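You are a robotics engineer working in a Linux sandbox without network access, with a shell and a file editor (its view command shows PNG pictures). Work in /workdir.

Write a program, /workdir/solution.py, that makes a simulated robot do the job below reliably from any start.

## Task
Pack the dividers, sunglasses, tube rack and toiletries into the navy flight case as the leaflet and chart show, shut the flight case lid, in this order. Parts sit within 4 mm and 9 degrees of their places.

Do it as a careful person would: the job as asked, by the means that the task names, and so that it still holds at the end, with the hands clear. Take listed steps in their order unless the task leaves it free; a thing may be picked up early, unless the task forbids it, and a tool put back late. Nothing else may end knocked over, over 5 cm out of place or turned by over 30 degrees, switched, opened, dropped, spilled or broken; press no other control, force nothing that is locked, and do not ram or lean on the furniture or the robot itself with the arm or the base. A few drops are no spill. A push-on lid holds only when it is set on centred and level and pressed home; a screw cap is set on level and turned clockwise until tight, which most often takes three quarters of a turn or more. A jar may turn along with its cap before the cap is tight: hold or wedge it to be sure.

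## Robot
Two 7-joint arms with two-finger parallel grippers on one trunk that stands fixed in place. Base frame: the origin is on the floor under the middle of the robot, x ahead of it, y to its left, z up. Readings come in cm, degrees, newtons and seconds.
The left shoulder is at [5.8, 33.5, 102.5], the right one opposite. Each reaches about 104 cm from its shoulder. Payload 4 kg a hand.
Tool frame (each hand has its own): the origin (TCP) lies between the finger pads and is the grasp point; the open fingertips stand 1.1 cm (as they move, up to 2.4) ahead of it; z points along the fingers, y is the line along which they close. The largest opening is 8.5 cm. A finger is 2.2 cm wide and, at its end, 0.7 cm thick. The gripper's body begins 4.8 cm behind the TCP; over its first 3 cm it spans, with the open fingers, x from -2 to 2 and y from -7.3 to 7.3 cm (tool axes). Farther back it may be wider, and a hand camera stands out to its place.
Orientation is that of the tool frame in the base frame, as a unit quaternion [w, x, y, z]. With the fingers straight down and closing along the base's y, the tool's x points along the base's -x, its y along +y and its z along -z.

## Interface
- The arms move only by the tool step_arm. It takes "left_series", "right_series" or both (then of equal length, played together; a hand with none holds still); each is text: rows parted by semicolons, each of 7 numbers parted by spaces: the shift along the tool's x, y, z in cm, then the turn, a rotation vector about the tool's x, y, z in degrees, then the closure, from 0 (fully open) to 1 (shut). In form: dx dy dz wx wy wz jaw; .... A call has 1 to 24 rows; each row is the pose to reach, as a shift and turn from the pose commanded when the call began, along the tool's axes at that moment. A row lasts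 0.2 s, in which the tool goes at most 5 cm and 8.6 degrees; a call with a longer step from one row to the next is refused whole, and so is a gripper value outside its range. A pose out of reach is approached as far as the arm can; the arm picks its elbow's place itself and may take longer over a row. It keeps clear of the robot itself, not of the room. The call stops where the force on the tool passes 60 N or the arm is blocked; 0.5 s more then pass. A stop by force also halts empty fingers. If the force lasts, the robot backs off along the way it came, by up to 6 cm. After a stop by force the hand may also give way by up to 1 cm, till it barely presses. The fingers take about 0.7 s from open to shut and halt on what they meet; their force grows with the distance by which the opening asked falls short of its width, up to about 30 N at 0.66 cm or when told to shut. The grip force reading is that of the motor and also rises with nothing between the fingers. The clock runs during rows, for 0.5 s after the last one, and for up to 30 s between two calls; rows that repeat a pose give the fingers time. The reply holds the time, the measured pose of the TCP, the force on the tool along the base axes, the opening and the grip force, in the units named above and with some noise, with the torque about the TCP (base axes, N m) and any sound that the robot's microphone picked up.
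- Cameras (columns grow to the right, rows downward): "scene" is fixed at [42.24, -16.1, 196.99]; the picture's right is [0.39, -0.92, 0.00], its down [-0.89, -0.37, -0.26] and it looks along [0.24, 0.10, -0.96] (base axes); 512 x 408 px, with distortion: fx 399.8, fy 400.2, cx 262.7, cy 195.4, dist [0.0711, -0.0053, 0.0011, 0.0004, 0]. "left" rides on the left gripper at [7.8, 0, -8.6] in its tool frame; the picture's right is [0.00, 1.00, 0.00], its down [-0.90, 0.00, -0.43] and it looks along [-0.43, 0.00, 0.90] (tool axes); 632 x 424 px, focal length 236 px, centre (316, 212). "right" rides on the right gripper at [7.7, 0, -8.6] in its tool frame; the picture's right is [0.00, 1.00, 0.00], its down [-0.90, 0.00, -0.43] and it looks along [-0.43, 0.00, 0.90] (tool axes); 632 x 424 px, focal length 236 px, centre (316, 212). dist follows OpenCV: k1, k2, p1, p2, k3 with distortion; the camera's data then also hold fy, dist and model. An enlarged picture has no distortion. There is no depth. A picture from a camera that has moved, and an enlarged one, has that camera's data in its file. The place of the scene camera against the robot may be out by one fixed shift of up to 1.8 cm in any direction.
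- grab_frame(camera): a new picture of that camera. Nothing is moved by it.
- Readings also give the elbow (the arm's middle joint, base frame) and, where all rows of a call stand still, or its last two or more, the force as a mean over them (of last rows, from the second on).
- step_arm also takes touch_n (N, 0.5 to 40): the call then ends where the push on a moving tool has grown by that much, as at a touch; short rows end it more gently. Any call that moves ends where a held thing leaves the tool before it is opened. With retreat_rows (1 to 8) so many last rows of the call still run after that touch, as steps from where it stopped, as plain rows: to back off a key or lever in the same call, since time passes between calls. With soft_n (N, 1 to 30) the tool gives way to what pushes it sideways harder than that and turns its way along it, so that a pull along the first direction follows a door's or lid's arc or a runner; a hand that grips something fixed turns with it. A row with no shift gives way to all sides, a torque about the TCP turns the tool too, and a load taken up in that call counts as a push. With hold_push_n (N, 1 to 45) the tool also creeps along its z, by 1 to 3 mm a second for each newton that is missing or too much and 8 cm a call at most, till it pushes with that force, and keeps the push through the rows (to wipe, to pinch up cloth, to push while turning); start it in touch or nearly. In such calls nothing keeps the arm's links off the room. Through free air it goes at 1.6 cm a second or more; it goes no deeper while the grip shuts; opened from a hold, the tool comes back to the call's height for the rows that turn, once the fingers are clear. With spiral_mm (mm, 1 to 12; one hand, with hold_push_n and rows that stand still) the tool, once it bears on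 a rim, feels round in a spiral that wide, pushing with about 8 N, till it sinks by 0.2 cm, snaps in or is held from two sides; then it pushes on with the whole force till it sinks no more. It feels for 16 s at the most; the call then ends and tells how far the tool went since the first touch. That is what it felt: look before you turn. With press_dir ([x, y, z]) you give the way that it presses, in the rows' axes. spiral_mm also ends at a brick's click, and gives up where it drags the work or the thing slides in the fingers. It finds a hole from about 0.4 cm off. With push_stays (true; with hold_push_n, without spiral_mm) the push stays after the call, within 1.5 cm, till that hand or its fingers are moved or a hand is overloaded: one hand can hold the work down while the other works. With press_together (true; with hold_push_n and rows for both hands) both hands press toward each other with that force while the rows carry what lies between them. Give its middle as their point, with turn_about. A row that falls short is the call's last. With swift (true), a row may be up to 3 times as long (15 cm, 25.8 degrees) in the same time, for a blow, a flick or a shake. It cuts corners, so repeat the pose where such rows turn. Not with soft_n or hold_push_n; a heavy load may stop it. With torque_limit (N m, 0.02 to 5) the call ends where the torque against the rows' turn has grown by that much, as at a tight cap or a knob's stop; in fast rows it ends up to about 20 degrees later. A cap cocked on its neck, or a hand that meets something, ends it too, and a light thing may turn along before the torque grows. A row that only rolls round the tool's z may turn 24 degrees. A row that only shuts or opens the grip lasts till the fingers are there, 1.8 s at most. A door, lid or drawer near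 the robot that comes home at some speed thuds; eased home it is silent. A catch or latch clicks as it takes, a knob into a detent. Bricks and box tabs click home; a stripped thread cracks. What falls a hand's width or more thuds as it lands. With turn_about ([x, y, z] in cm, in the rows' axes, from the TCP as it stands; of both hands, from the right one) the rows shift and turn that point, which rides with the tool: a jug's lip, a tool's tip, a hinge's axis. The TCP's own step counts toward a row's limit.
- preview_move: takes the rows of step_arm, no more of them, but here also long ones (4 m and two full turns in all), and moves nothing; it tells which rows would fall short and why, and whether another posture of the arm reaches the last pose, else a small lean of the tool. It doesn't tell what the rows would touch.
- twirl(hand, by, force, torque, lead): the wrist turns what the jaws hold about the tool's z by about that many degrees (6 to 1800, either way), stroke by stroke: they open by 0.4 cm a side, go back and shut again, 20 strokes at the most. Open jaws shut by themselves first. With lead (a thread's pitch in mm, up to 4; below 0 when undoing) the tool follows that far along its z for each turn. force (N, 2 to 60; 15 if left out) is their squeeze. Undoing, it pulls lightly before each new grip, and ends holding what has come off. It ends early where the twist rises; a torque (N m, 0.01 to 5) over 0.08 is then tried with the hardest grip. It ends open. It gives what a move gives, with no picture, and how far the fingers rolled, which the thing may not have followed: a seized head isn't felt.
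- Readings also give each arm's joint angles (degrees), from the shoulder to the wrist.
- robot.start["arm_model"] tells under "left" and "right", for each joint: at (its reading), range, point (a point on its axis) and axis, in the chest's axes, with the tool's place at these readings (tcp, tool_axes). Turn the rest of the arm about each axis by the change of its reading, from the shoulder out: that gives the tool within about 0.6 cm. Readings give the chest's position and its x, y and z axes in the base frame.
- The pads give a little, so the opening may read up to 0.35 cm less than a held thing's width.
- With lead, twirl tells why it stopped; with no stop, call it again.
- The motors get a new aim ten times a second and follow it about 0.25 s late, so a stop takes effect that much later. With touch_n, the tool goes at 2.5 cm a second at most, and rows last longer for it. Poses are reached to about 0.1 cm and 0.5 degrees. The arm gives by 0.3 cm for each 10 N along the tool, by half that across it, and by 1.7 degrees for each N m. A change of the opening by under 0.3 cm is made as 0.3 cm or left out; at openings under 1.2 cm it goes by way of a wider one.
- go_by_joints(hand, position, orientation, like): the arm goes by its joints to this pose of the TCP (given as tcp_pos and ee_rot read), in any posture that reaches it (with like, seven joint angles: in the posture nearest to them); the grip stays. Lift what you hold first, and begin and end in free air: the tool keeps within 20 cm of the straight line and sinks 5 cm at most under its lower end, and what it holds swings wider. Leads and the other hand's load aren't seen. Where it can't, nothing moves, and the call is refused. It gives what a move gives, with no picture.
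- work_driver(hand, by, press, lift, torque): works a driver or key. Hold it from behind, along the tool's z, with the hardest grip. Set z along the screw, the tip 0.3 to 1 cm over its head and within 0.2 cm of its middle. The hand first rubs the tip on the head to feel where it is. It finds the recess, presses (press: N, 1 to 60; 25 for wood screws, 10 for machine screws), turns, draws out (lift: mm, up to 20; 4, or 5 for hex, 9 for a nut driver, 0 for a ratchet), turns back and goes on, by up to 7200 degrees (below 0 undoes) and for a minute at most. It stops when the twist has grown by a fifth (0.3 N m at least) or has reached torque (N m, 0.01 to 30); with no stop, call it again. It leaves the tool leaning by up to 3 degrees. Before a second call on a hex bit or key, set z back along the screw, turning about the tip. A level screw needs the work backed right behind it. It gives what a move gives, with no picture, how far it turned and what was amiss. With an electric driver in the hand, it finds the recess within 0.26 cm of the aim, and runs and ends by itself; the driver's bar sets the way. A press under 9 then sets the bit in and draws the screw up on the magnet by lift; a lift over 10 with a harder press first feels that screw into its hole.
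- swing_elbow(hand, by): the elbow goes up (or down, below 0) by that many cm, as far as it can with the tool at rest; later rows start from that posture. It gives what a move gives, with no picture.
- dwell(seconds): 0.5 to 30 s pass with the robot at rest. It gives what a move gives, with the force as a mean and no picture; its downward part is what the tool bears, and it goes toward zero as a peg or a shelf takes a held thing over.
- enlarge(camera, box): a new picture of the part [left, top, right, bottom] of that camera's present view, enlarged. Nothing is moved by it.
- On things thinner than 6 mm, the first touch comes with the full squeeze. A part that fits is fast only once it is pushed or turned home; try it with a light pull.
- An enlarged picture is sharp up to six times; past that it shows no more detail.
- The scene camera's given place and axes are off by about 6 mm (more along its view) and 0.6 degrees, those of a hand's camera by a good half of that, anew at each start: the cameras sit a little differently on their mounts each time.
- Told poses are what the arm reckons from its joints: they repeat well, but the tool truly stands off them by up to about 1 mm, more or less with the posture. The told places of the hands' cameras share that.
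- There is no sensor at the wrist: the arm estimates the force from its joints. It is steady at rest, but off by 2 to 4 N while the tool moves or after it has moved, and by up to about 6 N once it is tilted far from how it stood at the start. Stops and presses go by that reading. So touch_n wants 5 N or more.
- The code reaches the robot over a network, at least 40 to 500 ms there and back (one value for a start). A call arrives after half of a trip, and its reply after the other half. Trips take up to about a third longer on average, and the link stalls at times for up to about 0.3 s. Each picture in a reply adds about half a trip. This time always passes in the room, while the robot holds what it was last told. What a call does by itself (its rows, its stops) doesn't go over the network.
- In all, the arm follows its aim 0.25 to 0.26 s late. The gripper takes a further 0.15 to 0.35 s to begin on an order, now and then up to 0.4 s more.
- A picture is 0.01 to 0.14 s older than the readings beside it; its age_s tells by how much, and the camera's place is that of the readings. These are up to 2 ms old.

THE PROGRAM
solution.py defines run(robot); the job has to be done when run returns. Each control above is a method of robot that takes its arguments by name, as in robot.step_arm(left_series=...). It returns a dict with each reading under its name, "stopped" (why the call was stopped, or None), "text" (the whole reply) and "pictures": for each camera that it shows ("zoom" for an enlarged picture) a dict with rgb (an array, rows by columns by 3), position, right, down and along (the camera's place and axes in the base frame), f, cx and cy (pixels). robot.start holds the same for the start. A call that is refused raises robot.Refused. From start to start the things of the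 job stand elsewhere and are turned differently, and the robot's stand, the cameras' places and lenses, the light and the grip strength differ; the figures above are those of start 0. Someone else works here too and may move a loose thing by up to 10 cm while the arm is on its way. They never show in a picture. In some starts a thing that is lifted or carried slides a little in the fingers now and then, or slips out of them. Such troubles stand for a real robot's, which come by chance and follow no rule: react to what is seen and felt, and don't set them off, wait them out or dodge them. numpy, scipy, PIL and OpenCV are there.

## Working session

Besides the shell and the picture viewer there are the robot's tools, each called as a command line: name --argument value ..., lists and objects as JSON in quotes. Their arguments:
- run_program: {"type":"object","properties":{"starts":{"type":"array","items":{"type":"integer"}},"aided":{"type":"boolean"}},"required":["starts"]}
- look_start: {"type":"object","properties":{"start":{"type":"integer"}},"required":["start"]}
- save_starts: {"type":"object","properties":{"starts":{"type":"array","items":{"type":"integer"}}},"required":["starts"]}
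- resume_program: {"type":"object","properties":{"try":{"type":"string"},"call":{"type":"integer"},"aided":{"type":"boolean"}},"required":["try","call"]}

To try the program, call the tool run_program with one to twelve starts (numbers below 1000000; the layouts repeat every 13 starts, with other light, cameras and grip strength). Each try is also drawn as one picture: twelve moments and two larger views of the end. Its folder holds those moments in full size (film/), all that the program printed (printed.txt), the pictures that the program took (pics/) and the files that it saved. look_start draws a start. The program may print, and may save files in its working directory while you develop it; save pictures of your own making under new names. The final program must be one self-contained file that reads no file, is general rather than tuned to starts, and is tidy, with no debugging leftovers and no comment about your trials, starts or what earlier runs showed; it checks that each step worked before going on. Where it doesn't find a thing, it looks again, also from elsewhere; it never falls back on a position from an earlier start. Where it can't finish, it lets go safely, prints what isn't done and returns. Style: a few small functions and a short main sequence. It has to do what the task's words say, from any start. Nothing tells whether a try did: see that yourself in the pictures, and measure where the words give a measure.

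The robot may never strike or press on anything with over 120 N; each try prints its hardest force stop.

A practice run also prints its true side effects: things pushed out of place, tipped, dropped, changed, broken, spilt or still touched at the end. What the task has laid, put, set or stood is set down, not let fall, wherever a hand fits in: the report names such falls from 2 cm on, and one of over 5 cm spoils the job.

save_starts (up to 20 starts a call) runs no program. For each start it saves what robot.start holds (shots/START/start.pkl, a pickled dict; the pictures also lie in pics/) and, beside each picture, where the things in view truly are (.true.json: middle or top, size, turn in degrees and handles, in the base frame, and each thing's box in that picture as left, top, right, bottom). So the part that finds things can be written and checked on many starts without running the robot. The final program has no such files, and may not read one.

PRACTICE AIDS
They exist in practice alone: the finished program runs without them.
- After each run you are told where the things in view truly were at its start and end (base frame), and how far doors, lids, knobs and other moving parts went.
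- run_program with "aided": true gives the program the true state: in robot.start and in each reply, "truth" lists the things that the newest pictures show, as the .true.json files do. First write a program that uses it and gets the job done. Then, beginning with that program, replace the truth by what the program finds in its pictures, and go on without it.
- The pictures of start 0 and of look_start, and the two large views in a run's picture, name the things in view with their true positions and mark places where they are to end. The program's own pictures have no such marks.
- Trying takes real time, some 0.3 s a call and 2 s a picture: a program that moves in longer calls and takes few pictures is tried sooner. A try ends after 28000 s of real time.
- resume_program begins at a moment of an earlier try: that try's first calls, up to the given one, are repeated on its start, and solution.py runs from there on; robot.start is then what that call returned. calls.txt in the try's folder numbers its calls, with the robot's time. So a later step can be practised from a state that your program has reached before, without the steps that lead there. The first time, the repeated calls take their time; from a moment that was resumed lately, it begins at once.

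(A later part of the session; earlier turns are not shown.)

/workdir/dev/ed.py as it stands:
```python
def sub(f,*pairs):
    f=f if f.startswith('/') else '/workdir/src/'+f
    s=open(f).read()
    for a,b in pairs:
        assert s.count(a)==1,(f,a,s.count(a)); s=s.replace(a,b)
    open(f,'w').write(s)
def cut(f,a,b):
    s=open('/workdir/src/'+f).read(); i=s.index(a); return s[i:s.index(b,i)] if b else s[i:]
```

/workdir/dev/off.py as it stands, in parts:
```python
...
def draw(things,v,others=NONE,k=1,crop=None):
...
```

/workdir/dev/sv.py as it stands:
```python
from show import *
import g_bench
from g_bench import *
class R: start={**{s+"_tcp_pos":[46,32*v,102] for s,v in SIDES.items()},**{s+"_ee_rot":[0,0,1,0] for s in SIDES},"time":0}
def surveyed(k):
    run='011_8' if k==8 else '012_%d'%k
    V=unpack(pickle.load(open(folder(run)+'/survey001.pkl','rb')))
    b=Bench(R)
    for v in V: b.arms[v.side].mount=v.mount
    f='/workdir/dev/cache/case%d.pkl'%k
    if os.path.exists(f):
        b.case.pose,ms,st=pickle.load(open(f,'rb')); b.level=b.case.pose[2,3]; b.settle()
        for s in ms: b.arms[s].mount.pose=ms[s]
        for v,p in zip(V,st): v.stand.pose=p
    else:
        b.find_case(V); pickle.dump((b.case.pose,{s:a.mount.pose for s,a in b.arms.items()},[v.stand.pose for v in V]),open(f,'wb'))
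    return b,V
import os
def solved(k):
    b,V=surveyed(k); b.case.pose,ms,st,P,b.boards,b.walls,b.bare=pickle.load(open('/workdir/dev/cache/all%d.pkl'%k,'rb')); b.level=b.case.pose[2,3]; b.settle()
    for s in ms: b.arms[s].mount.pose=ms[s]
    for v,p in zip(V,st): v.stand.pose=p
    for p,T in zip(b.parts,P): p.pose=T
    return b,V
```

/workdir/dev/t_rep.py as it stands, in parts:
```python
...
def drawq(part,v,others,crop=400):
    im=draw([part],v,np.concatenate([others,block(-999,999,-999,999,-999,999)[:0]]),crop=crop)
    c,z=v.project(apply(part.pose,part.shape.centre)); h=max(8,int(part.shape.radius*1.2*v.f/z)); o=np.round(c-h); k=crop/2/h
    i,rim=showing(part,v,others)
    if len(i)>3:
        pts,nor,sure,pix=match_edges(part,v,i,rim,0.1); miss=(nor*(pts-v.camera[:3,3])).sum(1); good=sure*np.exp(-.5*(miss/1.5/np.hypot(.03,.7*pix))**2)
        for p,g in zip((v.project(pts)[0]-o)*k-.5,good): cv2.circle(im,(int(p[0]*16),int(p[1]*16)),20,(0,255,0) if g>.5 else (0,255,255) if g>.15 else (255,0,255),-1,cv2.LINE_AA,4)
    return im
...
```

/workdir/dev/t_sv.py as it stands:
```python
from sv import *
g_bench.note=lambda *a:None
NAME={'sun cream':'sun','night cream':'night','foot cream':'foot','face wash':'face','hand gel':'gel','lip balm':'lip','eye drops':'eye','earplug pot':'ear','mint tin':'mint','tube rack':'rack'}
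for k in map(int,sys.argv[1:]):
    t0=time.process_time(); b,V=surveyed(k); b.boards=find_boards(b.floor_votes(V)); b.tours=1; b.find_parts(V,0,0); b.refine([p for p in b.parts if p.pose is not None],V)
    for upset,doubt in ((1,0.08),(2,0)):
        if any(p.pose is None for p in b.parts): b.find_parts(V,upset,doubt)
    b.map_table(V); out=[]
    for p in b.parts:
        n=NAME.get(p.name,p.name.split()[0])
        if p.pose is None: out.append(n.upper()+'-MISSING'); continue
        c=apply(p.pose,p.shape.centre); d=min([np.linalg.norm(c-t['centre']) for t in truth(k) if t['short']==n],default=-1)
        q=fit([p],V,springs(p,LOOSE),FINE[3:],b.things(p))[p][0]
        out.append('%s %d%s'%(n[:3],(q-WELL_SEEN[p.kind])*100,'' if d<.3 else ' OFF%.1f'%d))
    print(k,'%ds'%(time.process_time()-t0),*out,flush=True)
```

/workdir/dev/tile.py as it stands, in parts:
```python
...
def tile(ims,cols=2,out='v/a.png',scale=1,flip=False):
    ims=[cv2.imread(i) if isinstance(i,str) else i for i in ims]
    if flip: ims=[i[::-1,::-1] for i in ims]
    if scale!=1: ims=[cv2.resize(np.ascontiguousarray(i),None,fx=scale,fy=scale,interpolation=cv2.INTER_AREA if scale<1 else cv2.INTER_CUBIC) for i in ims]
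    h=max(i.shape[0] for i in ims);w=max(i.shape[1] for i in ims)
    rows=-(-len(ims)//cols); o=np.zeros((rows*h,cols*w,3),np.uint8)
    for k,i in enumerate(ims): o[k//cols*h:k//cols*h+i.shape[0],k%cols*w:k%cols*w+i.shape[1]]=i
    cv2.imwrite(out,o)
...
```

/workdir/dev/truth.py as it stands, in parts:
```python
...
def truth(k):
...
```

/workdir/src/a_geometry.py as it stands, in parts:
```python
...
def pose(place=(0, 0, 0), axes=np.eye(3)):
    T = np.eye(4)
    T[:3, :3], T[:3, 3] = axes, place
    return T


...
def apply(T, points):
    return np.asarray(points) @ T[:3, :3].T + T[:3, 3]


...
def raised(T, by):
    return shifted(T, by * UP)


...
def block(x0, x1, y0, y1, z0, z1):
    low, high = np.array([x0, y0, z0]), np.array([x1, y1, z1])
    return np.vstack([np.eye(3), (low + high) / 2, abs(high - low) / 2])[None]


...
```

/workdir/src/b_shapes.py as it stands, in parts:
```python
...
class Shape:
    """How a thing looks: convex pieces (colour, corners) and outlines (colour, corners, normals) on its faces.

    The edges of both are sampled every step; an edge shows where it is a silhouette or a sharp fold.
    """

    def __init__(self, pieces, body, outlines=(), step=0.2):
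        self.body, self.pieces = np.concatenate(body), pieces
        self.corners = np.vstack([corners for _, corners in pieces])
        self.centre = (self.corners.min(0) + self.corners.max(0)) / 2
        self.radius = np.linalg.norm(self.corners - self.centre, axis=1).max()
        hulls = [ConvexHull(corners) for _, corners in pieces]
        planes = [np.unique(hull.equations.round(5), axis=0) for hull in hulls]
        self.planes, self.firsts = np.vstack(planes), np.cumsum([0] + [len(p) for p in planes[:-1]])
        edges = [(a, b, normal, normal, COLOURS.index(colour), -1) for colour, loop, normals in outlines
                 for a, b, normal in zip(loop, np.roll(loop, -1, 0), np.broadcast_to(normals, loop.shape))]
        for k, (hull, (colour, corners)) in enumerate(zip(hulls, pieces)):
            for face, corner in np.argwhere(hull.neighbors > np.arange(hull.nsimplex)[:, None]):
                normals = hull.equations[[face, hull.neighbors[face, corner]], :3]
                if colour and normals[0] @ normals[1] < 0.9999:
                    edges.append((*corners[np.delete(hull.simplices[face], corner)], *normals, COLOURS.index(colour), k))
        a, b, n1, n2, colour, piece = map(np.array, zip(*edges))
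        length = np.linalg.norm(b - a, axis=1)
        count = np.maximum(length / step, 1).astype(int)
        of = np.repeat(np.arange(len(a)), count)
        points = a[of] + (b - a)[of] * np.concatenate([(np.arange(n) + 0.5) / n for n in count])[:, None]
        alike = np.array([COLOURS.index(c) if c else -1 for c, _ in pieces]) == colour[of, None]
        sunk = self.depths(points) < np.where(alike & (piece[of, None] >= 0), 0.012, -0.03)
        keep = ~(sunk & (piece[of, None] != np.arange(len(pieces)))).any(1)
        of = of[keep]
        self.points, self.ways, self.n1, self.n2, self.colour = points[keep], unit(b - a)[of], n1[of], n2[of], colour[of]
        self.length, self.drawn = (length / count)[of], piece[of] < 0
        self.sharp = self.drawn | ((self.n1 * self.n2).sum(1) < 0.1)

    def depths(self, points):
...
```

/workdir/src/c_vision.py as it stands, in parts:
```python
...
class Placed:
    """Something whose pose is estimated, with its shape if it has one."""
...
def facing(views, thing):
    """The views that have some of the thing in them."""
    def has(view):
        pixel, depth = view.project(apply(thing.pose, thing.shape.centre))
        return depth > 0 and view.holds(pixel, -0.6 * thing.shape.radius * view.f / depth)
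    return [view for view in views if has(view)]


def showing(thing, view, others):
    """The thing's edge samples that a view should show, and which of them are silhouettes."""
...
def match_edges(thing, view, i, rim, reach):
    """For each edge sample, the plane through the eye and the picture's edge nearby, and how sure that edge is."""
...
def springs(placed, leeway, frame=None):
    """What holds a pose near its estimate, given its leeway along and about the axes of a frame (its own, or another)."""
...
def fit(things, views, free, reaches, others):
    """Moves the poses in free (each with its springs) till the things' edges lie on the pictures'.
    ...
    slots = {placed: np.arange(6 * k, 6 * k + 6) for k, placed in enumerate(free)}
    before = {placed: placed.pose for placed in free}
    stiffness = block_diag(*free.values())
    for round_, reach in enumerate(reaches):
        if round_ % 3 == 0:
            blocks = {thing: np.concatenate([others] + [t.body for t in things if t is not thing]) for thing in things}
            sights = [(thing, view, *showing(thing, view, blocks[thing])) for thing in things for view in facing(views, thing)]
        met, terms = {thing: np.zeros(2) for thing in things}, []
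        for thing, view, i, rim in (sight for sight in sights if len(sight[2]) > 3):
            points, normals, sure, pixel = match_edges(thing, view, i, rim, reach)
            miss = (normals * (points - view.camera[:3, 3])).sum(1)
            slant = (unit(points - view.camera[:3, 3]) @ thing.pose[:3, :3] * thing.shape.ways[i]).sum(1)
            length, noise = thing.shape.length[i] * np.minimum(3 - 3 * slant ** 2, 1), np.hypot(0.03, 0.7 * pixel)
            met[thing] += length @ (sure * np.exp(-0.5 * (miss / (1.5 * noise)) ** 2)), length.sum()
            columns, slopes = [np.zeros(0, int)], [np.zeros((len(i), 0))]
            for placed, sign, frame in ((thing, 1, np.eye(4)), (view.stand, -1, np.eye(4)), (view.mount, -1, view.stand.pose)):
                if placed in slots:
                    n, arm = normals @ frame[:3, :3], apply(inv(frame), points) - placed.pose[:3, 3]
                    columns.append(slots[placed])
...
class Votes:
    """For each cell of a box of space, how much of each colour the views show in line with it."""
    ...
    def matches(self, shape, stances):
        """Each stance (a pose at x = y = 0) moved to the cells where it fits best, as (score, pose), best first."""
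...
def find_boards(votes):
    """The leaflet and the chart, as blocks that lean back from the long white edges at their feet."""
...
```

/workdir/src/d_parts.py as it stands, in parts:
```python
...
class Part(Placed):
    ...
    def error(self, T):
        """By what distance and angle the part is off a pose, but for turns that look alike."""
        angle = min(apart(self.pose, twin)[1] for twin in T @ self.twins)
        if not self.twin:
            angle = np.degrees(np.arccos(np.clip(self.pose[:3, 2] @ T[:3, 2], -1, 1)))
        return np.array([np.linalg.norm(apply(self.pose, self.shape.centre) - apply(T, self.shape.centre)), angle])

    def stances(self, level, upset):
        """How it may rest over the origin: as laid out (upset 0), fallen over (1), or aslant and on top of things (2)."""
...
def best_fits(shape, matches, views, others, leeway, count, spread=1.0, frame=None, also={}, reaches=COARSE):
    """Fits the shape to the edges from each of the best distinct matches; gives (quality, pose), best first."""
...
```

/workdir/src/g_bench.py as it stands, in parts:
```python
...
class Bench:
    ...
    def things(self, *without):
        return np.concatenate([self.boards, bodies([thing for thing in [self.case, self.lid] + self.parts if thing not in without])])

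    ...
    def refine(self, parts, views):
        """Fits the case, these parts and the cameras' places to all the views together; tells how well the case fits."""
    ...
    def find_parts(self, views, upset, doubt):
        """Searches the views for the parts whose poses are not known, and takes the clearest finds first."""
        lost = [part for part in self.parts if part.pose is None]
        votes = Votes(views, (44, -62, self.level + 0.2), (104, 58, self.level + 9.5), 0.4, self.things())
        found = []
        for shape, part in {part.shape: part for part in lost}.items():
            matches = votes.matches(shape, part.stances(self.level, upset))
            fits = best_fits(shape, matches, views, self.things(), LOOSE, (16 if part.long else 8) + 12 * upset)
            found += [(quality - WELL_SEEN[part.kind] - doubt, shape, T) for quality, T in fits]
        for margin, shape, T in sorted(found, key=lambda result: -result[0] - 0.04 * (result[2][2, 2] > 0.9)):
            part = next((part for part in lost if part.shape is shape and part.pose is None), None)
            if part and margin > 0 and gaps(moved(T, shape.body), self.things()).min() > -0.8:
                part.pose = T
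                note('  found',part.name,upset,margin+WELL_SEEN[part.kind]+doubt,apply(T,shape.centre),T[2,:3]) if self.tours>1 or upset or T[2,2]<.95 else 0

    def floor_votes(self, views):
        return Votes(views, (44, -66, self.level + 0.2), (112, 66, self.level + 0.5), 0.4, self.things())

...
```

```bash
cd /workdir/dev; cat t_x.py; grep -n "def truth" -A14 *.py | head -40; grep -n "def draw" -A22 off.py
```

```text
from sv import *
from t_rep import drawq
ims=[]
for k,i in ((3,11),(10,13),(11,2),(4,2)):
    b,V=solved(k); p=b.parts[i]
    if i==2: p=min(b.parts[:3],key=lambda p:fit([p],V,springs(p,LOOSE),FINE,b.things(p))[p][0])
    print(k,p.name,p.pose[:3,3],fit([p],V,springs(p,LOOSE),FINE,b.things(p))[p],p.pose[:3,3])
    vs=sorted(facing(V,p),key=lambda v:-len(showing(p,v,b.things(p))[0]))[:6]
    ims+=[drawq(p,v,b.things(p),300) for v in vs]
tile(ims,6,'/workdir/v/a.png',1)
truth.py:4:def truth(k):
truth.py-5-    out=[]
truth.py-6-    for f in glob.glob(f'/workdir/shots/{k%13}/pics/*.true.json'):
truth.py-7-        for t in json.load(open(f))['things']:
truth.py-8-            t['short']=SHORT.get(t['name'],t['name'])
truth.py-9-            if not any(o['name']==t['name'] and np.linalg.norm(np.subtract(o['centre'],t['centre']))<.5 for o in out): out.append(t)
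truth.py-10-    if k%13==3 and not any(t['short']=='rack' for t in out): out.append(dict(short='rack',name='cream tube rack',centre=[94.6,-3.2,76],yaw=51,tilt=0,size=[9.8,18.2,4]))
truth.py-11-    if k%13==10 and not any(t['short']=='lip' for t in out): out.append(dict(short='lip',name='lip balm stick',centre=[94.2,-8.6,77.2],yaw=0,tilt=0,size=[2.4,2.4,6.4]))
truth.py-12-    return out
15:def draw(things,v,others=NONE,k=1,crop=None):
16-    im=np.clip(v.raw[...,::-1]*1.25,0,255).astype(np.uint8); o=np.zeros(2)
17-    if crop:
18-        t=things[0]; c,z=v.project(apply(t.pose,t.shape.centre)); h=max(8,int(t.shape.radius*1.2*v.f/z)); o=np.round(c-h); k=crop/2/h
19-        im=cv2.warpAffine(im,np.array([[k,0,-k*o[0]+k/2-.5],[0,k,-k*o[1]+k/2-.5]]),(crop,crop),flags=cv2.INTER_CUBIC)
20-    elif k!=1: im=cv2.resize(im,None,fx=k,fy=k,interpolation=cv2.INTER_CUBIC)
21-    for t in things:
22-        i,_=showing(t,v,np.concatenate([others]+[x.body for x in things if x is not t])); q,_=v.project(apply(t.pose,t.shape.points[i]))
23-        for p in (q-o)*k-.5: cv2.circle(im,(int(p[0]*16),int(p[1]*16)),12,(255,0,255),-1,cv2.LINE_AA,4)
24-    return im
25-
26-SH={'divider':divider_shape(),'white':sunglasses_shape('white',.8),'green':sunglasses_shape('green',.98),'yellow':sunglasses_shape('yellow',.665),'rack':rack_shape(),
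27- 'sun':tube_shape('orange','white',8.7),'night':tube_shape('purple','plum',8.1),'foot':tube_shape('leaf','moss',8.7),'face':tube_shape('pink','white',8.1),
28- 'gel':bottle_shape('blue','white',2.14,5.8,.9,7.4),'perfume':bottle_shape('black','gold',1.61,4.5,1.2,7.2),'lip':bottle_shape('red','red',1.44,3.5,1.2,6.4),'eye':bottle_shape('white','teal',1.5,4.12,.78,6.),
29- 'mint':pot_shape('steel','mint',2.,2.6),'ear':pot_shape('yellow','yellow',1.6,3.),'plug':plug_shape(),'case':case_shape(),'lid':lid_shape()}
30-def true_pose(t):
31-    R=turn('z',t['yaw']+(90 if t['short']=='rack' else 0)); return pose(np.array(t['centre'])-[0,0,t['size'][2]/2],R)
32-def eul(T): return np.r_[T[:3,3],Rot.from_matrix(T[:3,:3]).as_euler('xyz',degrees=True)]
33-def load_gt(k):
34-    g=pickle.load(open('/workdir/dev/gt.pkl','rb'))[k]; V,M=views_of(RUNS[k])
35-    for s in M: M[s].pose=g['mounts'][s]
36-    for v,p in zip(V,g['stands']): v.stand.pose=p
37-    P=[]
```

```bash
cd /workdir/dev; export OMP_NUM_THREADS=1 OPENBLAS_NUM_THREADS=1; cat > t_x.py <<'E'
from sv import *
from t_rep import drawq
g_bench.note=lambda *a:None
ims=[]
for k,i in ((3,11),(0,11),(11,2)):
    b,V=surveyed(k); b.boards=find_boards(b.floor_votes(V)); b.tours=1; b.find_parts(V,0,0); p=b.parts[i]
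    if i==2:
        b2,_=solved(k); print([q.pose for q in b.parts[:3]],[q.pose[:3,3] for q in b2.parts[:3]])
        T=max([q.pose for q in b2.parts[:3]],key=lambda T:min(np.linalg.norm(T[:3,3]-q.pose[:3,3]) for q in b.parts[:2])); p.pose=T
    print(k,p.name,p.pose[:3,3],p.pose[:3,2]);
    if i!=2: b.refine([p for p in b.parts if p.pose is not None],V); print([t['centre'] for t in truth(k) if t['short']=='gel'],apply(p.pose,p.shape.centre))
    print(fit([p],V,springs(p,LOOSE),FINE,b.things(p))[p],p.pose[:3,3],p.pose[:3,2])
    vs=sorted(facing(V,p),key=lambda v:-len(showing(p,v,b.things(p))[0]))[:6]
    ims+=[drawq(p,v,b.things(p),300) for v in vs]
tile(ims,6,'/workdir/v/a.png',1)
E
python t_x.py
```

```text
3 hand gel [ 62.87 -34.86  74.4 ] [ 0.04 -0.15  0.99]
[[63.1, -35.9, 77.7]] [ 62.98 -35.43  78.01]
(np.float64(0.4665191891510262), np.float64(139.0933158440326)) [ 62.85 -34.91  74.36] [ 0.04 -0.14  0.99]Traceback (most recent call last):
  File "/workdir/dev/t_x.py", line 10, in <module>
    print(k,p.name,p.pose[:3,3],p.pose[:3,2]);
                   ~~~~~~^^^^^^
TypeError: 'NoneType' object is not subscriptable
```

View /workdir/v/a.png

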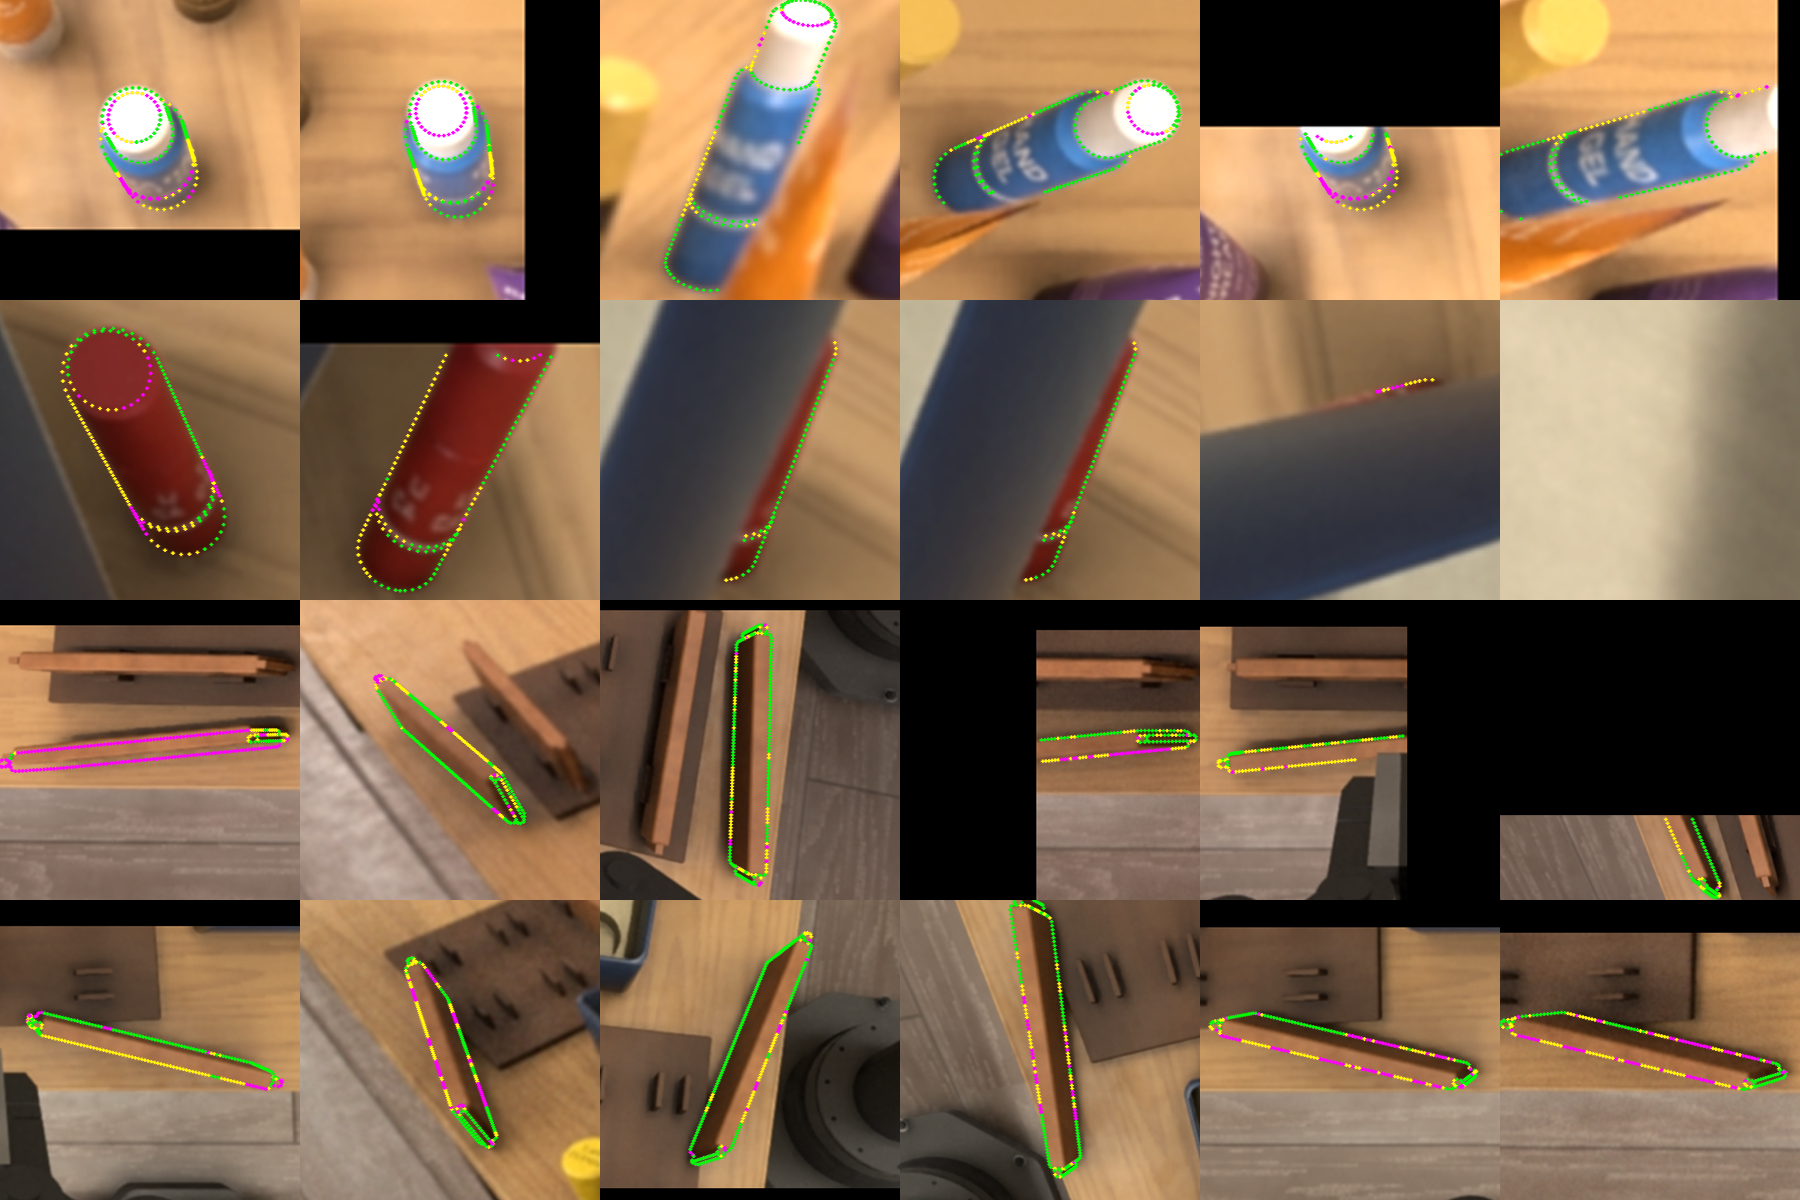

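```bash
cd /workdir/dev; export OMP_NUM_THREADS=1 OPENBLAS_NUM_THREADS=1; cat > t_x.py <<'E'
from sv import *
from t_rep import drawq
g_bench.note=lambda *a:None
ims=[]
for k,i in ((3,11),(0,11)):
    b,V=solved(k); p=b.parts[i]
    print(k,p.name,p.pose[:3,3],p.pose[:3,2]);
    print(fit([p],V,springs(p,LOOSE),FINE,b.things(p))[p],p.pose[:3,3],p.pose[:3,2])
    vs=sorted(facing(V,p),key=lambda v:-len(showing(p,v,b.things(p))[0]))[:6]
    ims+=[drawq(p,v,b.things(p),300) for v in vs]
    b,V=surveyed(k); b.boards=find_boards(b.floor_votes(V)); p=b.parts[i]
    votes = Votes(V, (44, -62, b.level + 0.2), (104, 58, b.level + 9.5), 0.4, b.things())
    m=votes.matches(p.shape,p.stances(b.level,0)); print([(round(float(s),2),T[:3,3]) for s,T in m[:5]])
    R=best_fits(p.shape,m,V,b.things(),LOOSE,8)
    for q,T in R: print(q,T[:3,3],T[:3,2])
    p.pose=R[0][1]
    vs=sorted(facing(V,p),key=lambda v:-len(showing(p,v,b.things(p))[0]))[:6]
    ims+=[drawq(p,v,b.things(p),300) for v in vs]
tile(ims,6,'/workdir/v/a.png',1)
E
python t_x.py
```

```text
3 hand gel [ 63.09 -35.83  73.96] [0. 0. 1.]
(np.float64(0.5902207999896518), np.float64(143.08966961485794)) [ 63.1  -35.86  73.95] [-0.    0.01  1.  ]
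[(0.29, array([ 62.8 , -35.6 ,  74.03])), (0.26, array([ 63.2 , -36.  ,  74.58])), (0.14, array([100.8 , -20.  ,  74.58])), (0.14, array([100.4 , -20.  ,  74.03])), (0.13, array([47.2 , 56.8 , 74.58]))]
0.4649612593575302 [ 62.87 -34.86  74.4 ] [ 0.04 -0.15  0.99]
0 hand gel [ 61.72 -36.34  73.85] [-0.01 -0.    1.  ]
(np.float64(0.5865892363891172), np.float64(124.67058233064674)) [ 61.74 -36.4   73.84] [-0.01  0.    1.  ]
[(0.25, array([ 61.6 , -36.4 ,  73.94])), (0.25, array([ 61.6 , -36.  ,  74.49])), (0.16, array([99.6 , -7.2 , 73.94])), (0.14, array([99.6 , -7.2 , 74.49])), (0.11, array([102.4 , -34.4 ,  73.94]))]
0.3729334241780502 [ 61.38 -35.42  73.92] [ 0.05 -0.15  0.99]
0.2088256160716661 [100.43  -6.56  72.96] [ 0.02 -0.05  1.  ]
0.17432118863973475 [104.54 -34.06  73.12] [-0.03  0.04  1.  ]
```

View /workdir/v/a.png

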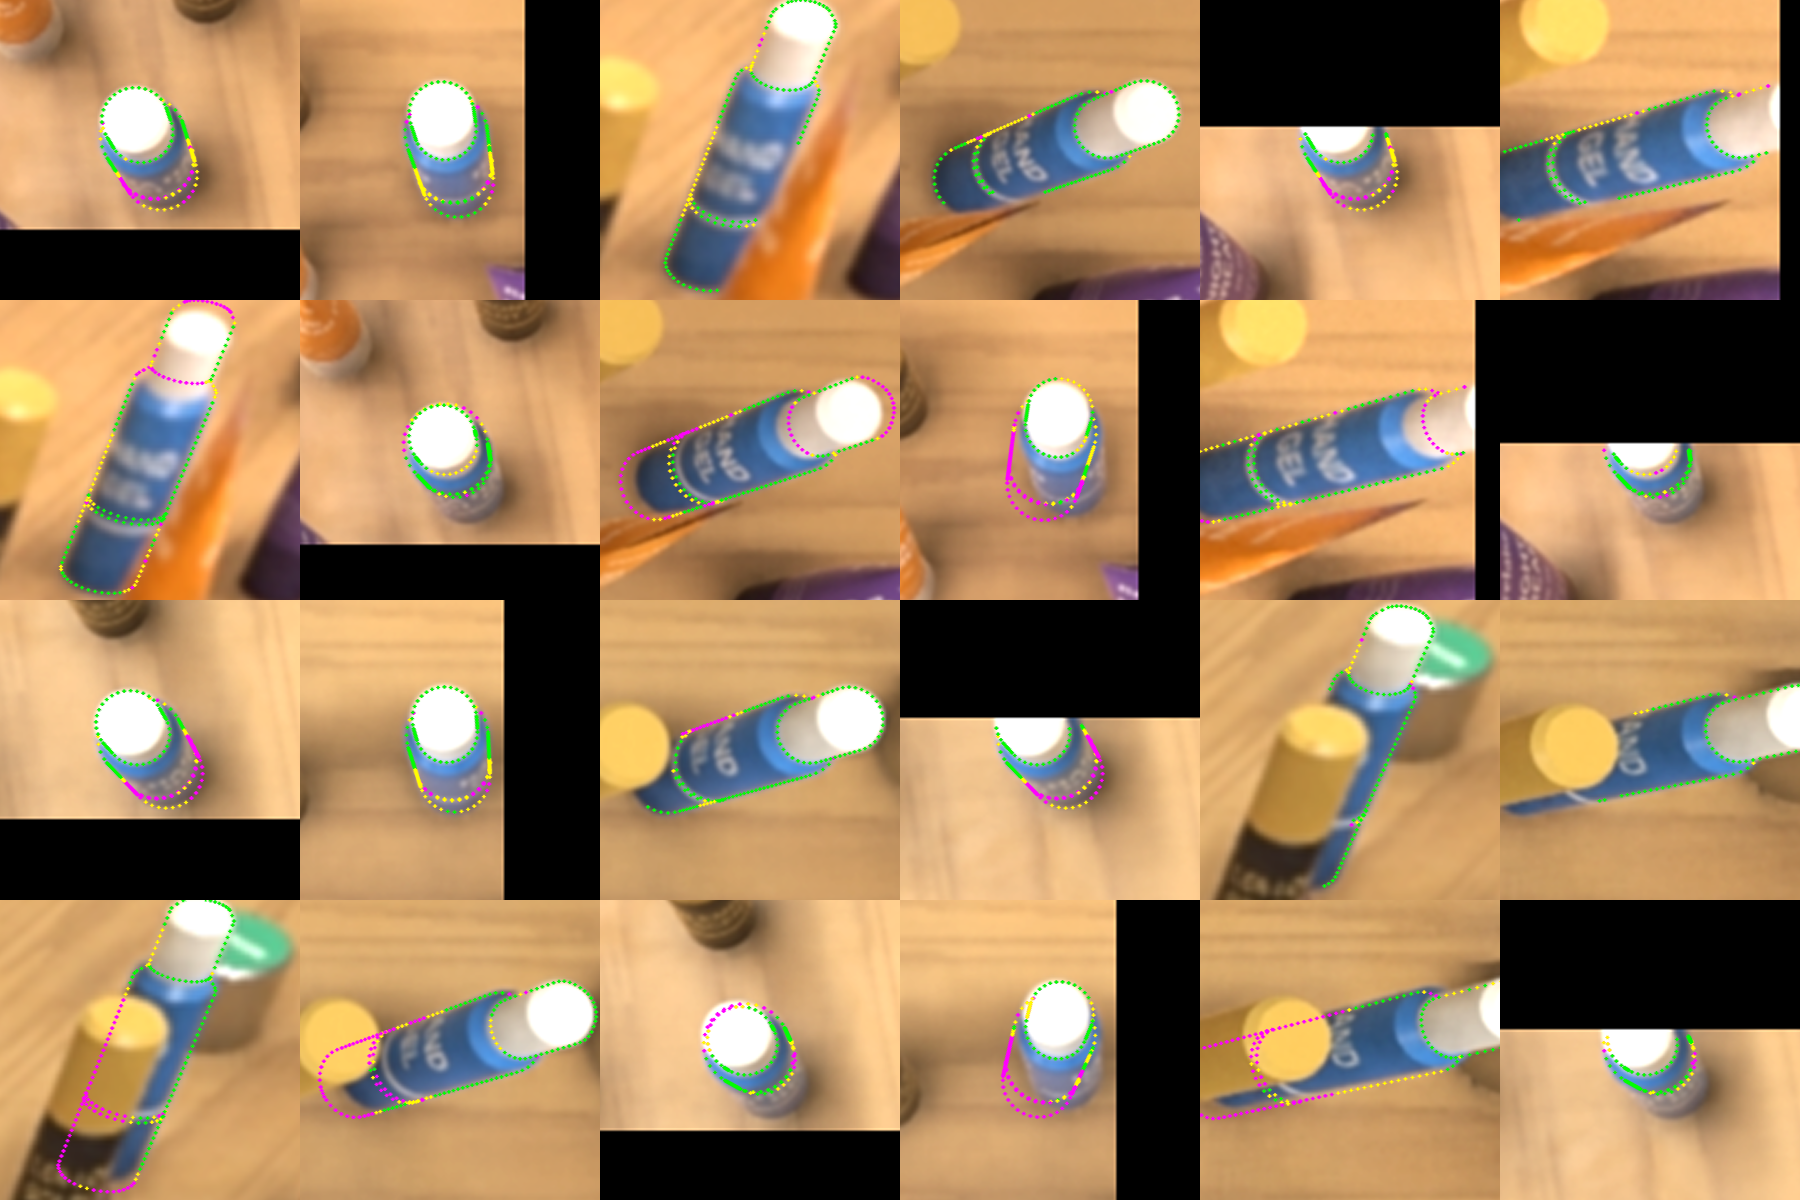

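```bash
cd /workdir/dev; export OMP_NUM_THREADS=1 OPENBLAS_NUM_THREADS=1; cat > t_x.py <<'E'
from sv import *
import c_vision
g_bench.note=lambda *a:None
for k,i in ((3,11),(0,11),(10,13)):
    b,V=surveyed(k); b.boards=find_boards(b.floor_votes(V)); p=b.parts[i]
    votes = Votes(V, (44, -62, b.level + 0.2), (104, 58, b.level + 9.5), 0.4, b.things())
    m=votes.matches(p.shape,p.stances(b.level,0))
    for name,sh,lee in (('now',p.shape,LOOSE),('nostripe',Shape(p.shape.pieces,[p.shape.body],[],0.15),LOOSE),('stiff',p.shape,[1,1,.3,.2,.2,10]),('stiffer',p.shape,[1,1,.1,.05,.05,10])):
        for T in [x[1] for x in m[:2]]:
            t=Placed(T,sh); o=[]
            for r in COARSE:
                q=fit([t],V,springs(t,lee),[r],b.things())[t][0]; o.append('%.2f/%.1f'%(q,np.degrees(np.arccos(t.pose[2,2].clip(-1,1)))))
            print(k,name,*o,t.pose[:3,3])
E
python t_x.py
```

```text
3 now 0.22/4.2 0.41/6.4 0.42/7.7 0.44/8.2 0.45/8.6 0.45/9.0 [ 62.91 -34.84  74.39]
3 now 0.31/2.6 0.34/6.2 0.38/8.5 0.41/9.3 0.42/9.7 0.42/10.5 [ 62.93 -34.94  74.94]
3 nostripe 0.19/0.2 0.61/0.3 0.62/0.4 0.62/0.4 0.63/0.3 0.64/0.4 [ 63.14 -35.82  73.98]
3 nostripe 0.33/0.2 0.61/0.3 0.63/0.4 0.62/0.4 0.63/0.4 0.63/0.4 [ 63.14 -35.82  73.98]
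3 stiff 0.22/0.5 0.44/0.6 0.49/0.6 0.53/0.5 0.55/0.4 0.55/0.3 [ 63.14 -35.77  73.99]
3 stiff 0.31/0.3 0.33/0.7 0.36/0.9 0.49/0.8 0.53/0.7 0.55/0.6 [ 63.14 -35.74  74.03]
3 stiffer 0.22/0.0 0.45/0.0 0.50/0.1 0.53/0.1 0.55/0.0 0.56/0.0 [ 63.12 -35.79  73.99]
3 stiffer 0.31/0.0 0.33/0.0 0.36/0.1 0.49/0.1 0.54/0.1 0.56/0.1 [ 63.13 -35.79  74.  ]
0 now 0.34/4.0 0.32/6.3 0.33/7.6 0.35/8.2 0.36/8.3 0.36/7.6 [ 61.57 -35.49  73.93]
0 now 0.26/4.9 0.29/6.7 0.32/7.9 0.34/8.2 0.36/8.3 0.36/7.6 [ 61.58 -35.48  73.94]
0 nostripe 0.42/1.1 0.52/0.8 0.53/0.8 0.53/0.8 0.53/0.8 0.53/0.8 [ 61.75 -36.36  73.85]
0 nostripe 0.26/1.1 0.51/0.9 0.53/0.8 0.53/0.8 0.53/0.8 0.53/0.8 [ 61.76 -36.36  73.85]
0 stiff 0.34/0.6 0.36/0.9 0.41/0.9 0.42/0.9 0.44/0.9 0.44/0.9 [ 61.76 -36.32  73.85]
0 stiff 0.26/0.5 0.30/0.8 0.38/0.8 0.43/0.9 0.44/0.9 0.45/0.9 [ 61.76 -36.33  73.85]
0 stiffer 0.34/0.0 0.37/0.1 0.40/0.1 0.43/0.1 0.44/0.1 0.44/0.1 [ 61.7  -36.36  73.85]
0 stiffer 0.26/0.0 0.29/0.1 0.37/0.1 0.43/0.1 0.44/0.1 0.44/0.1 [ 61.7  -36.36  73.85]
10 now 0.24/12.1 0.45/11.8 0.47/11.9 0.47/11.8 0.48/11.9 0.48/11.8 [94.79 -7.78 74.22]
10 now 0.22/12.0 0.44/12.3 0.47/12.0 0.47/11.9 0.49/11.9 0.48/11.8 [94.77 -7.79 74.24]
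10 nostripe 0.24/7.6 0.48/3.2 0.54/1.8 0.54/1.5 0.55/1.4 0.54/1.2 [94.22 -8.39 73.88]
10 nostripe 0.24/7.1 0.47/3.4 0.55/1.8 0.55/1.6 0.54/1.4 0.55/1.2 [94.23 -8.38 73.86]
10 stiff 0.24/0.2 0.36/0.4 0.43/0.4 0.49/0.5 0.50/0.5 0.50/0.5 [94.17 -8.4  73.92]
10 stiff 0.22/0.2 0.36/0.4 0.41/0.5 0.48/0.5 0.49/0.5 0.50/0.5 [94.16 -8.41 73.94]
10 stiffer 0.24/0.0 0.34/0.0 0.46/0.0 0.48/0.0 0.49/0.0 0.49/0.0 [94.13 -8.45 73.97]
10 stiffer 0.22/0.0 0.36/0.0 0.38/0.0 0.45/0.0 0.48/0.0 0.49/0.0 [94.1  -8.47 74.03]
```

```bash
cd /workdir/dev; export OMP_NUM_THREADS=1 OPENBLAS_NUM_THREADS=1; python - <<'E'
from ed import *
sub('b_shapes.py',('''        self.length, self.drawn = (length / count)[of], piece[of] < 0
        self.sharp = self.drawn | ((self.n1 * self.n2).sum(1) < 0.1)
''','''        self.length, self.printed = (length / count)[of], (piece[of] < 0) & (self.n1[:, 2] == 0)
        self.sharp = (piece[of] < 0) | ((self.n1 * self.n2).sum(1) < 0.1)
'''),('''    The edges of both are sampled every step; an edge shows where it is a silhouette or a sharp fold.
''','''    The edges of both are sampled every step; an edge shows where it is a silhouette or a sharp fold.
    Lines printed on its sides are easily taken for its lettering, so they serve only for fine fitting.
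'''))
sub('c_vision.py',('''            points, normals, sure, pixel = match_edges(thing, view, i, rim, reach)
''','''            i, rim = (values[~thing.shape.printed[i] | (reach < 0.22)] for values in (i, rim))
            points, normals, sure, pixel = match_edges(thing, view, i, rim, reach)
'''),('if len(sight[2]) > 3)','if (~sight[0].shape.printed[sight[2]]).sum() > 3)'))
E
grep -n drawn ../src/*.py | head
cat > t_x.py <<'E'
from sv import *
g_bench.note=lambda *a:None
for k in (11,4):
    b,V=surveyed(k); b.boards=find_boards(b.floor_votes(V)); p=b.parts[0]
    b2,_=solved(k); print([q.pose[:3,3] for q in b2.parts[:3]])
    b,V=surveyed(k); b.boards=find_boards(b.floor_votes(V)); p=b.parts[0]
    votes = Votes(V, (44, -62, b.level + 0.2), (104, 58, b.level + 9.5), 0.4, b.things())
    m=votes.matches(p.shape,p.stances(b.level,0))
    t=b2.parts[:3]
    for q in t: print([(i,round(float(s),2)) for i,(s,T) in enumerate(m) if q.error(T)[0]<1.5 and q.error(T)[1]<20][:3])
    print([round(float(s),2) for s,T in m[:40]])
    for q,T in best_fits(p.shape,m,V,b.things(),LOOSE,16): print(round(q,2),T[:3,3],T[:3,2])
E
python t_x.py
```

```text
../src/a_geometry.py:118:    """A block's section, drawn out from one point to another with its x kept as near to x as may be."""
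../src/a_geometry.py:262:    """The tool raised, and drawn in toward the shoulder as far as its reach demands."""
[array([66.51, 40.85, 74.5 ]), array([56.1 , 40.95, 74.54]), array([51.04, 41.53, 73.95])]
[(1, 0.5), (2, 0.48), (4, 0.47)]
[(0, 0.52), (3, 0.48), (5, 0.47)]
[(14, 0.4), (16, 0.39), (22, 0.31)]
[0.52, 0.5, 0.48, 0.48, 0.47, 0.47, 0.47, 0.45, 0.42, 0.42, 0.41, 0.41, 0.41, 0.4, 0.4, 0.39, 0.39, 0.38, 0.35, 0.34, 0.32, 0.32, 0.31, 0.31, 0.31, 0.31, 0.31, 0.3, 0.3, 0.29, 0.29, 0.27, 0.27, 0.27, 0.26, 0.26, 0.25, 0.23, 0.23, 0.22]
0.59 [66.49 40.89 74.45] [-0.01  0.    1.  ]
0.54 [56.07 40.93 74.57] [-0. -0.  1.]
0.48 [66.54 41.41 74.3 ] [-0.01  0.06  1.  ]
0.4 [56.26 42.59 74.63] [-0.07 -0.    1.  ]
0.39 [51.2  41.62 74.48] [ 0.01 -0.07  1.  ]
[array([90.99, 37.07, 73.83]), array([65.22, 34.64, 74.51]), array([51.06, 26.79, 74.31])]
[(19, 0.38), (21, 0.38), (24, 0.37)]
[(0, 0.55), (3, 0.51), (5, 0.48)]
[(1, 0.51), (2, 0.51), (4, 0.51)]
[0.55, 0.51, 0.51, 0.51, 0.51, 0.48, 0.47, 0.45, 0.44, 0.43, 0.43, 0.42, 0.41, 0.41, 0.41, 0.41, 0.4, 0.4, 0.39, 0.38, 0.38, 0.38, 0.38, 0.37, 0.37, 0.36, 0.36, 0.36, 0.35, 0.35, 0.35, 0.35, 0.35, 0.35, 0.34, 0.34, 0.34, 0.34, 0.33, 0.32]
0.66 [90.99 37.12 73.85] [0.04 0.   1.  ]
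0.66 [90.99 37.12 73.86] [0.03 0.   1.  ]
0.59 [65.2  34.64 74.51] [-0.01 -0.    1.  ]
0.59 [65.2  34.65 74.51] [-0.01 -0.    1.  ]
0.5 [51.05 26.77 74.35] [-0.14 -0.    0.99]
```

```bash
cd /workdir/dev; export OMP_NUM_THREADS=1 OPENBLAS_NUM_THREADS=1; python - <<'E'
from ed import *
sub('g_bench.py',('''            found += [(quality''','''            heights = [apply(T, shape.corners)[:, 2].min() - self.level for _, T in fits]
            sunk = [(quality, raised(T, -height)) for (quality, T), height in zip(fits, heights) if 0.25 < height < 1]
            fits += best_fits(shape, sunk, views, self.things(), LOOSE, 5)
            found += [(quality'''))
E
(python t_sv.py 0 3 11 1 2 5 7 > /tmp/o1 2>&1 &  python t_sv.py 4 10 6 8 9 12 > /tmp/o2 2>&1; wait); cat /tmp/o1 /tmp/o2
```

```text
0 27s div 26 div 24 div 21 whi 20 gre 18 yel 20 rac 19 sun 32 nig 34 foo 29 OFF0.3 fac 28 gel 17 per 22 lip 21 eye 30 plu 36 ear 47 min 15
3 23s div 25 div 20 div 20 whi 13 gre 15 yel 13 rac 21 sun 19 nig 41 foo 32 fac 24 gel 16 per 20 lip 29 eye 19 plu 30 ear 44 min 13
11 58s div 18 div 14 DIVIDER-MISSING whi 14 gre 14 yel 16 rac 18 sun 32 nig 39 foo 28 fac 25 gel 27 per 20 lip 25 eye 23 plu 29 ear 48 min 12
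1 28s div 28 div 24 div 21 whi 17 gre 11 yel 15 rac 17 sun 29 nig 35 foo 31 fac 24 gel 17 per 20 lip 26 eye 23 plu 26 ear 45 min 11
2 28s div 22 div 20 div 19 whi 16 gre 15 yel 19 rac 21 sun 34 nig 42 foo 34 fac 29 gel 32 per 29 lip 33 eye 26 plu 34 ear 37 min 15
5 25s div 31 div 25 div 23 whi 21 gre 17 yel 25 rac 25 sun 35 nig 43 foo 37 fac 30 gel 34 per 33 lip 32 eye 38 plu 34 ear 35 min 16
7 25s div 29 div 24 div 24 whi 18 gre 18 yel 17 rac 21 sun 38 nig 39 foo 29 fac 30 gel 33 per 21 lip 25 eye 29 plu 33 ear 44 min 14
4 28s div 36 div 19 div 10 whi 14 gre 16 yel 22 rac 19 sun 23 nig 40 foo 28 fac 26 gel 24 per 23 lip 27 eye 31 plu 31 ear 41 min 9
10 26s div 32 div 28 div 26 whi 22 gre 22 yel 23 rac 22 sun 29 nig 40 foo 41 fac 31 gel 34 per 26 lip 10 eye 26 plu 31 ear 43 min 15
6 28s div 36 div 28 div 16 whi 20 gre 21 yel 22 rac 27 sun 33 nig 43 foo 44 fac 32 gel 28 per 25 lip 32 eye 42 plu 32 ear 57 min 16
8 20s div 33 div 26 div 25 whi 24 gre 22 yel 25 rac 20 sun 27 nig 32 foo 33 fac 22 gel 16 per 18 lip 21 eye 22 plu 28 ear 40 min 9
9 24s div 23 div 15 div 10 whi 15 gre 13 yel 18 rac 16 sun 19 nig 40 foo 27 OFF0.3 fac 18 gel 25 per 16 lip 22 eye 24 plu 25 ear 36 min 9
12 26s div 23 div 20 div 18 whi 10 gre 14 yel 11 rac 23 sun 34 nig 42 foo 42 fac 31 gel 24 per 25 lip 27 eye 25 plu 28 ear 40 min 11
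```

```bash
cd /workdir/dev; export OMP_NUM_THREADS=1 OPENBLAS_NUM_THREADS=1; cat > t_x.py <<'E'
from sv import *
from t_rep import drawq
g_bench.note=lambda *a:None
k=11
b2,_=solved(k); T=b2.parts[2].pose; print(T,[t for t in truth(k) if t['short']=='divider'])
b,V=surveyed(k); b.boards=find_boards(b.floor_votes(V)); p=b.parts[0]
for dz in (0,.3,.55):
  for rs in (COARSE,COARSE[2:],FINE):
    t=Placed(raised(T,dz),p.shape); print(dz,rs[0],fit([t],V,springs(t,LOOSE),rs,b.things())[t],t.pose[:3,3],t.pose[:3,2])
t=Placed(T,p.shape); fit([t],V,springs(t,LOOSE),FINE,b.things())
vs=sorted(facing(V,t),key=lambda v:-len(showing(t,v,b.things())[0]))[:6]
ims=[drawq(t,v,b.things(),450) for v in vs]+[draw([t],v,block(-999,999,-999,999,80,81),crop=450) for v in vs]
tile(ims,4,'/workdir/v/a.png',1)
E
python t_x.py
```

```text
[[-0.1  -1.    0.01 51.04]
 [ 1.   -0.1  -0.01 41.53]
 [ 0.01  0.    1.   73.95]
 [ 0.    0.    0.    1.  ]] [{'name': 'tan divider', 'centre': [56.0, 41.0, 76.1], 'size': [15.6, 1.1, 3.0], 'yaw': -91.0, 'tilt': 0, 'foot_top_z': [74.6, 77.6], 'box': [134, 247, 191, 266], 'short': 'divider'}, {'name': 'tan divider', 'centre': [51.0, 41.6, 75.5], 'size': [15.6, 1.1, 3.0], 'yaw': 96.0, 'tilt': 0, 'foot_top_z': [74.0, 77.0], 'box': [137, 263, 193, 287], 'short': 'divider'}, {'name': 'tan divider', 'centre': [66.4, 40.9, 76.1], 'size': [15.6, 1.1, 3.0], 'yaw': -91.0, 'tilt': 0, 'foot_top_z': [74.6, 77.6], 'box': [127, 213, 183, 232], 'short': 'divider'}]
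0 0.7 (np.float64(0.3835550749038431), np.float64(196.07184172239556)) [51.2  41.62 74.45] [ 0.01 -0.06  1.  ]
0 0.3 (np.float64(0.4427968941626569), np.float64(195.2216506522464)) [51.01 41.53 73.98] [ 0.   -0.01  1.  ]
0 0.25 (np.float64(0.45245928996244394), np.float64(195.83883280164463)) [51.   41.53 73.97] [ 0.   -0.01  1.  ]
0.3 0.7 (np.float64(0.3841930671603922), np.float64(195.85878057523834)) [51.2  41.61 74.48] [ 0.01 -0.07  1.  ]
0.3 0.3 (np.float64(0.43693360495996814), np.float64(195.2750573519396)) [51.01 41.53 73.99] [ 0.   -0.01  1.  ]
0.3 0.25 (np.float64(0.45313150964717724), np.float64(195.82794042588202)) [51.   41.53 73.98] [ 0.   -0.01  1.  ]
0.55 0.7 (np.float64(0.38574837223273434), np.float64(195.59096752445626)) [51.21 41.6  74.51] [ 0.01 -0.07  1.  ]
0.55 0.3 (np.float64(0.39597875682245753), np.float64(195.06621716069662)) [51.03 41.54 74.04] [ 0.   -0.02  1.  ]
0.55 0.25 (np.float64(0.45098654380017994), np.float64(195.84907587053016)) [51.   41.53 73.98] [ 0.   -0.01  1.  ]
```

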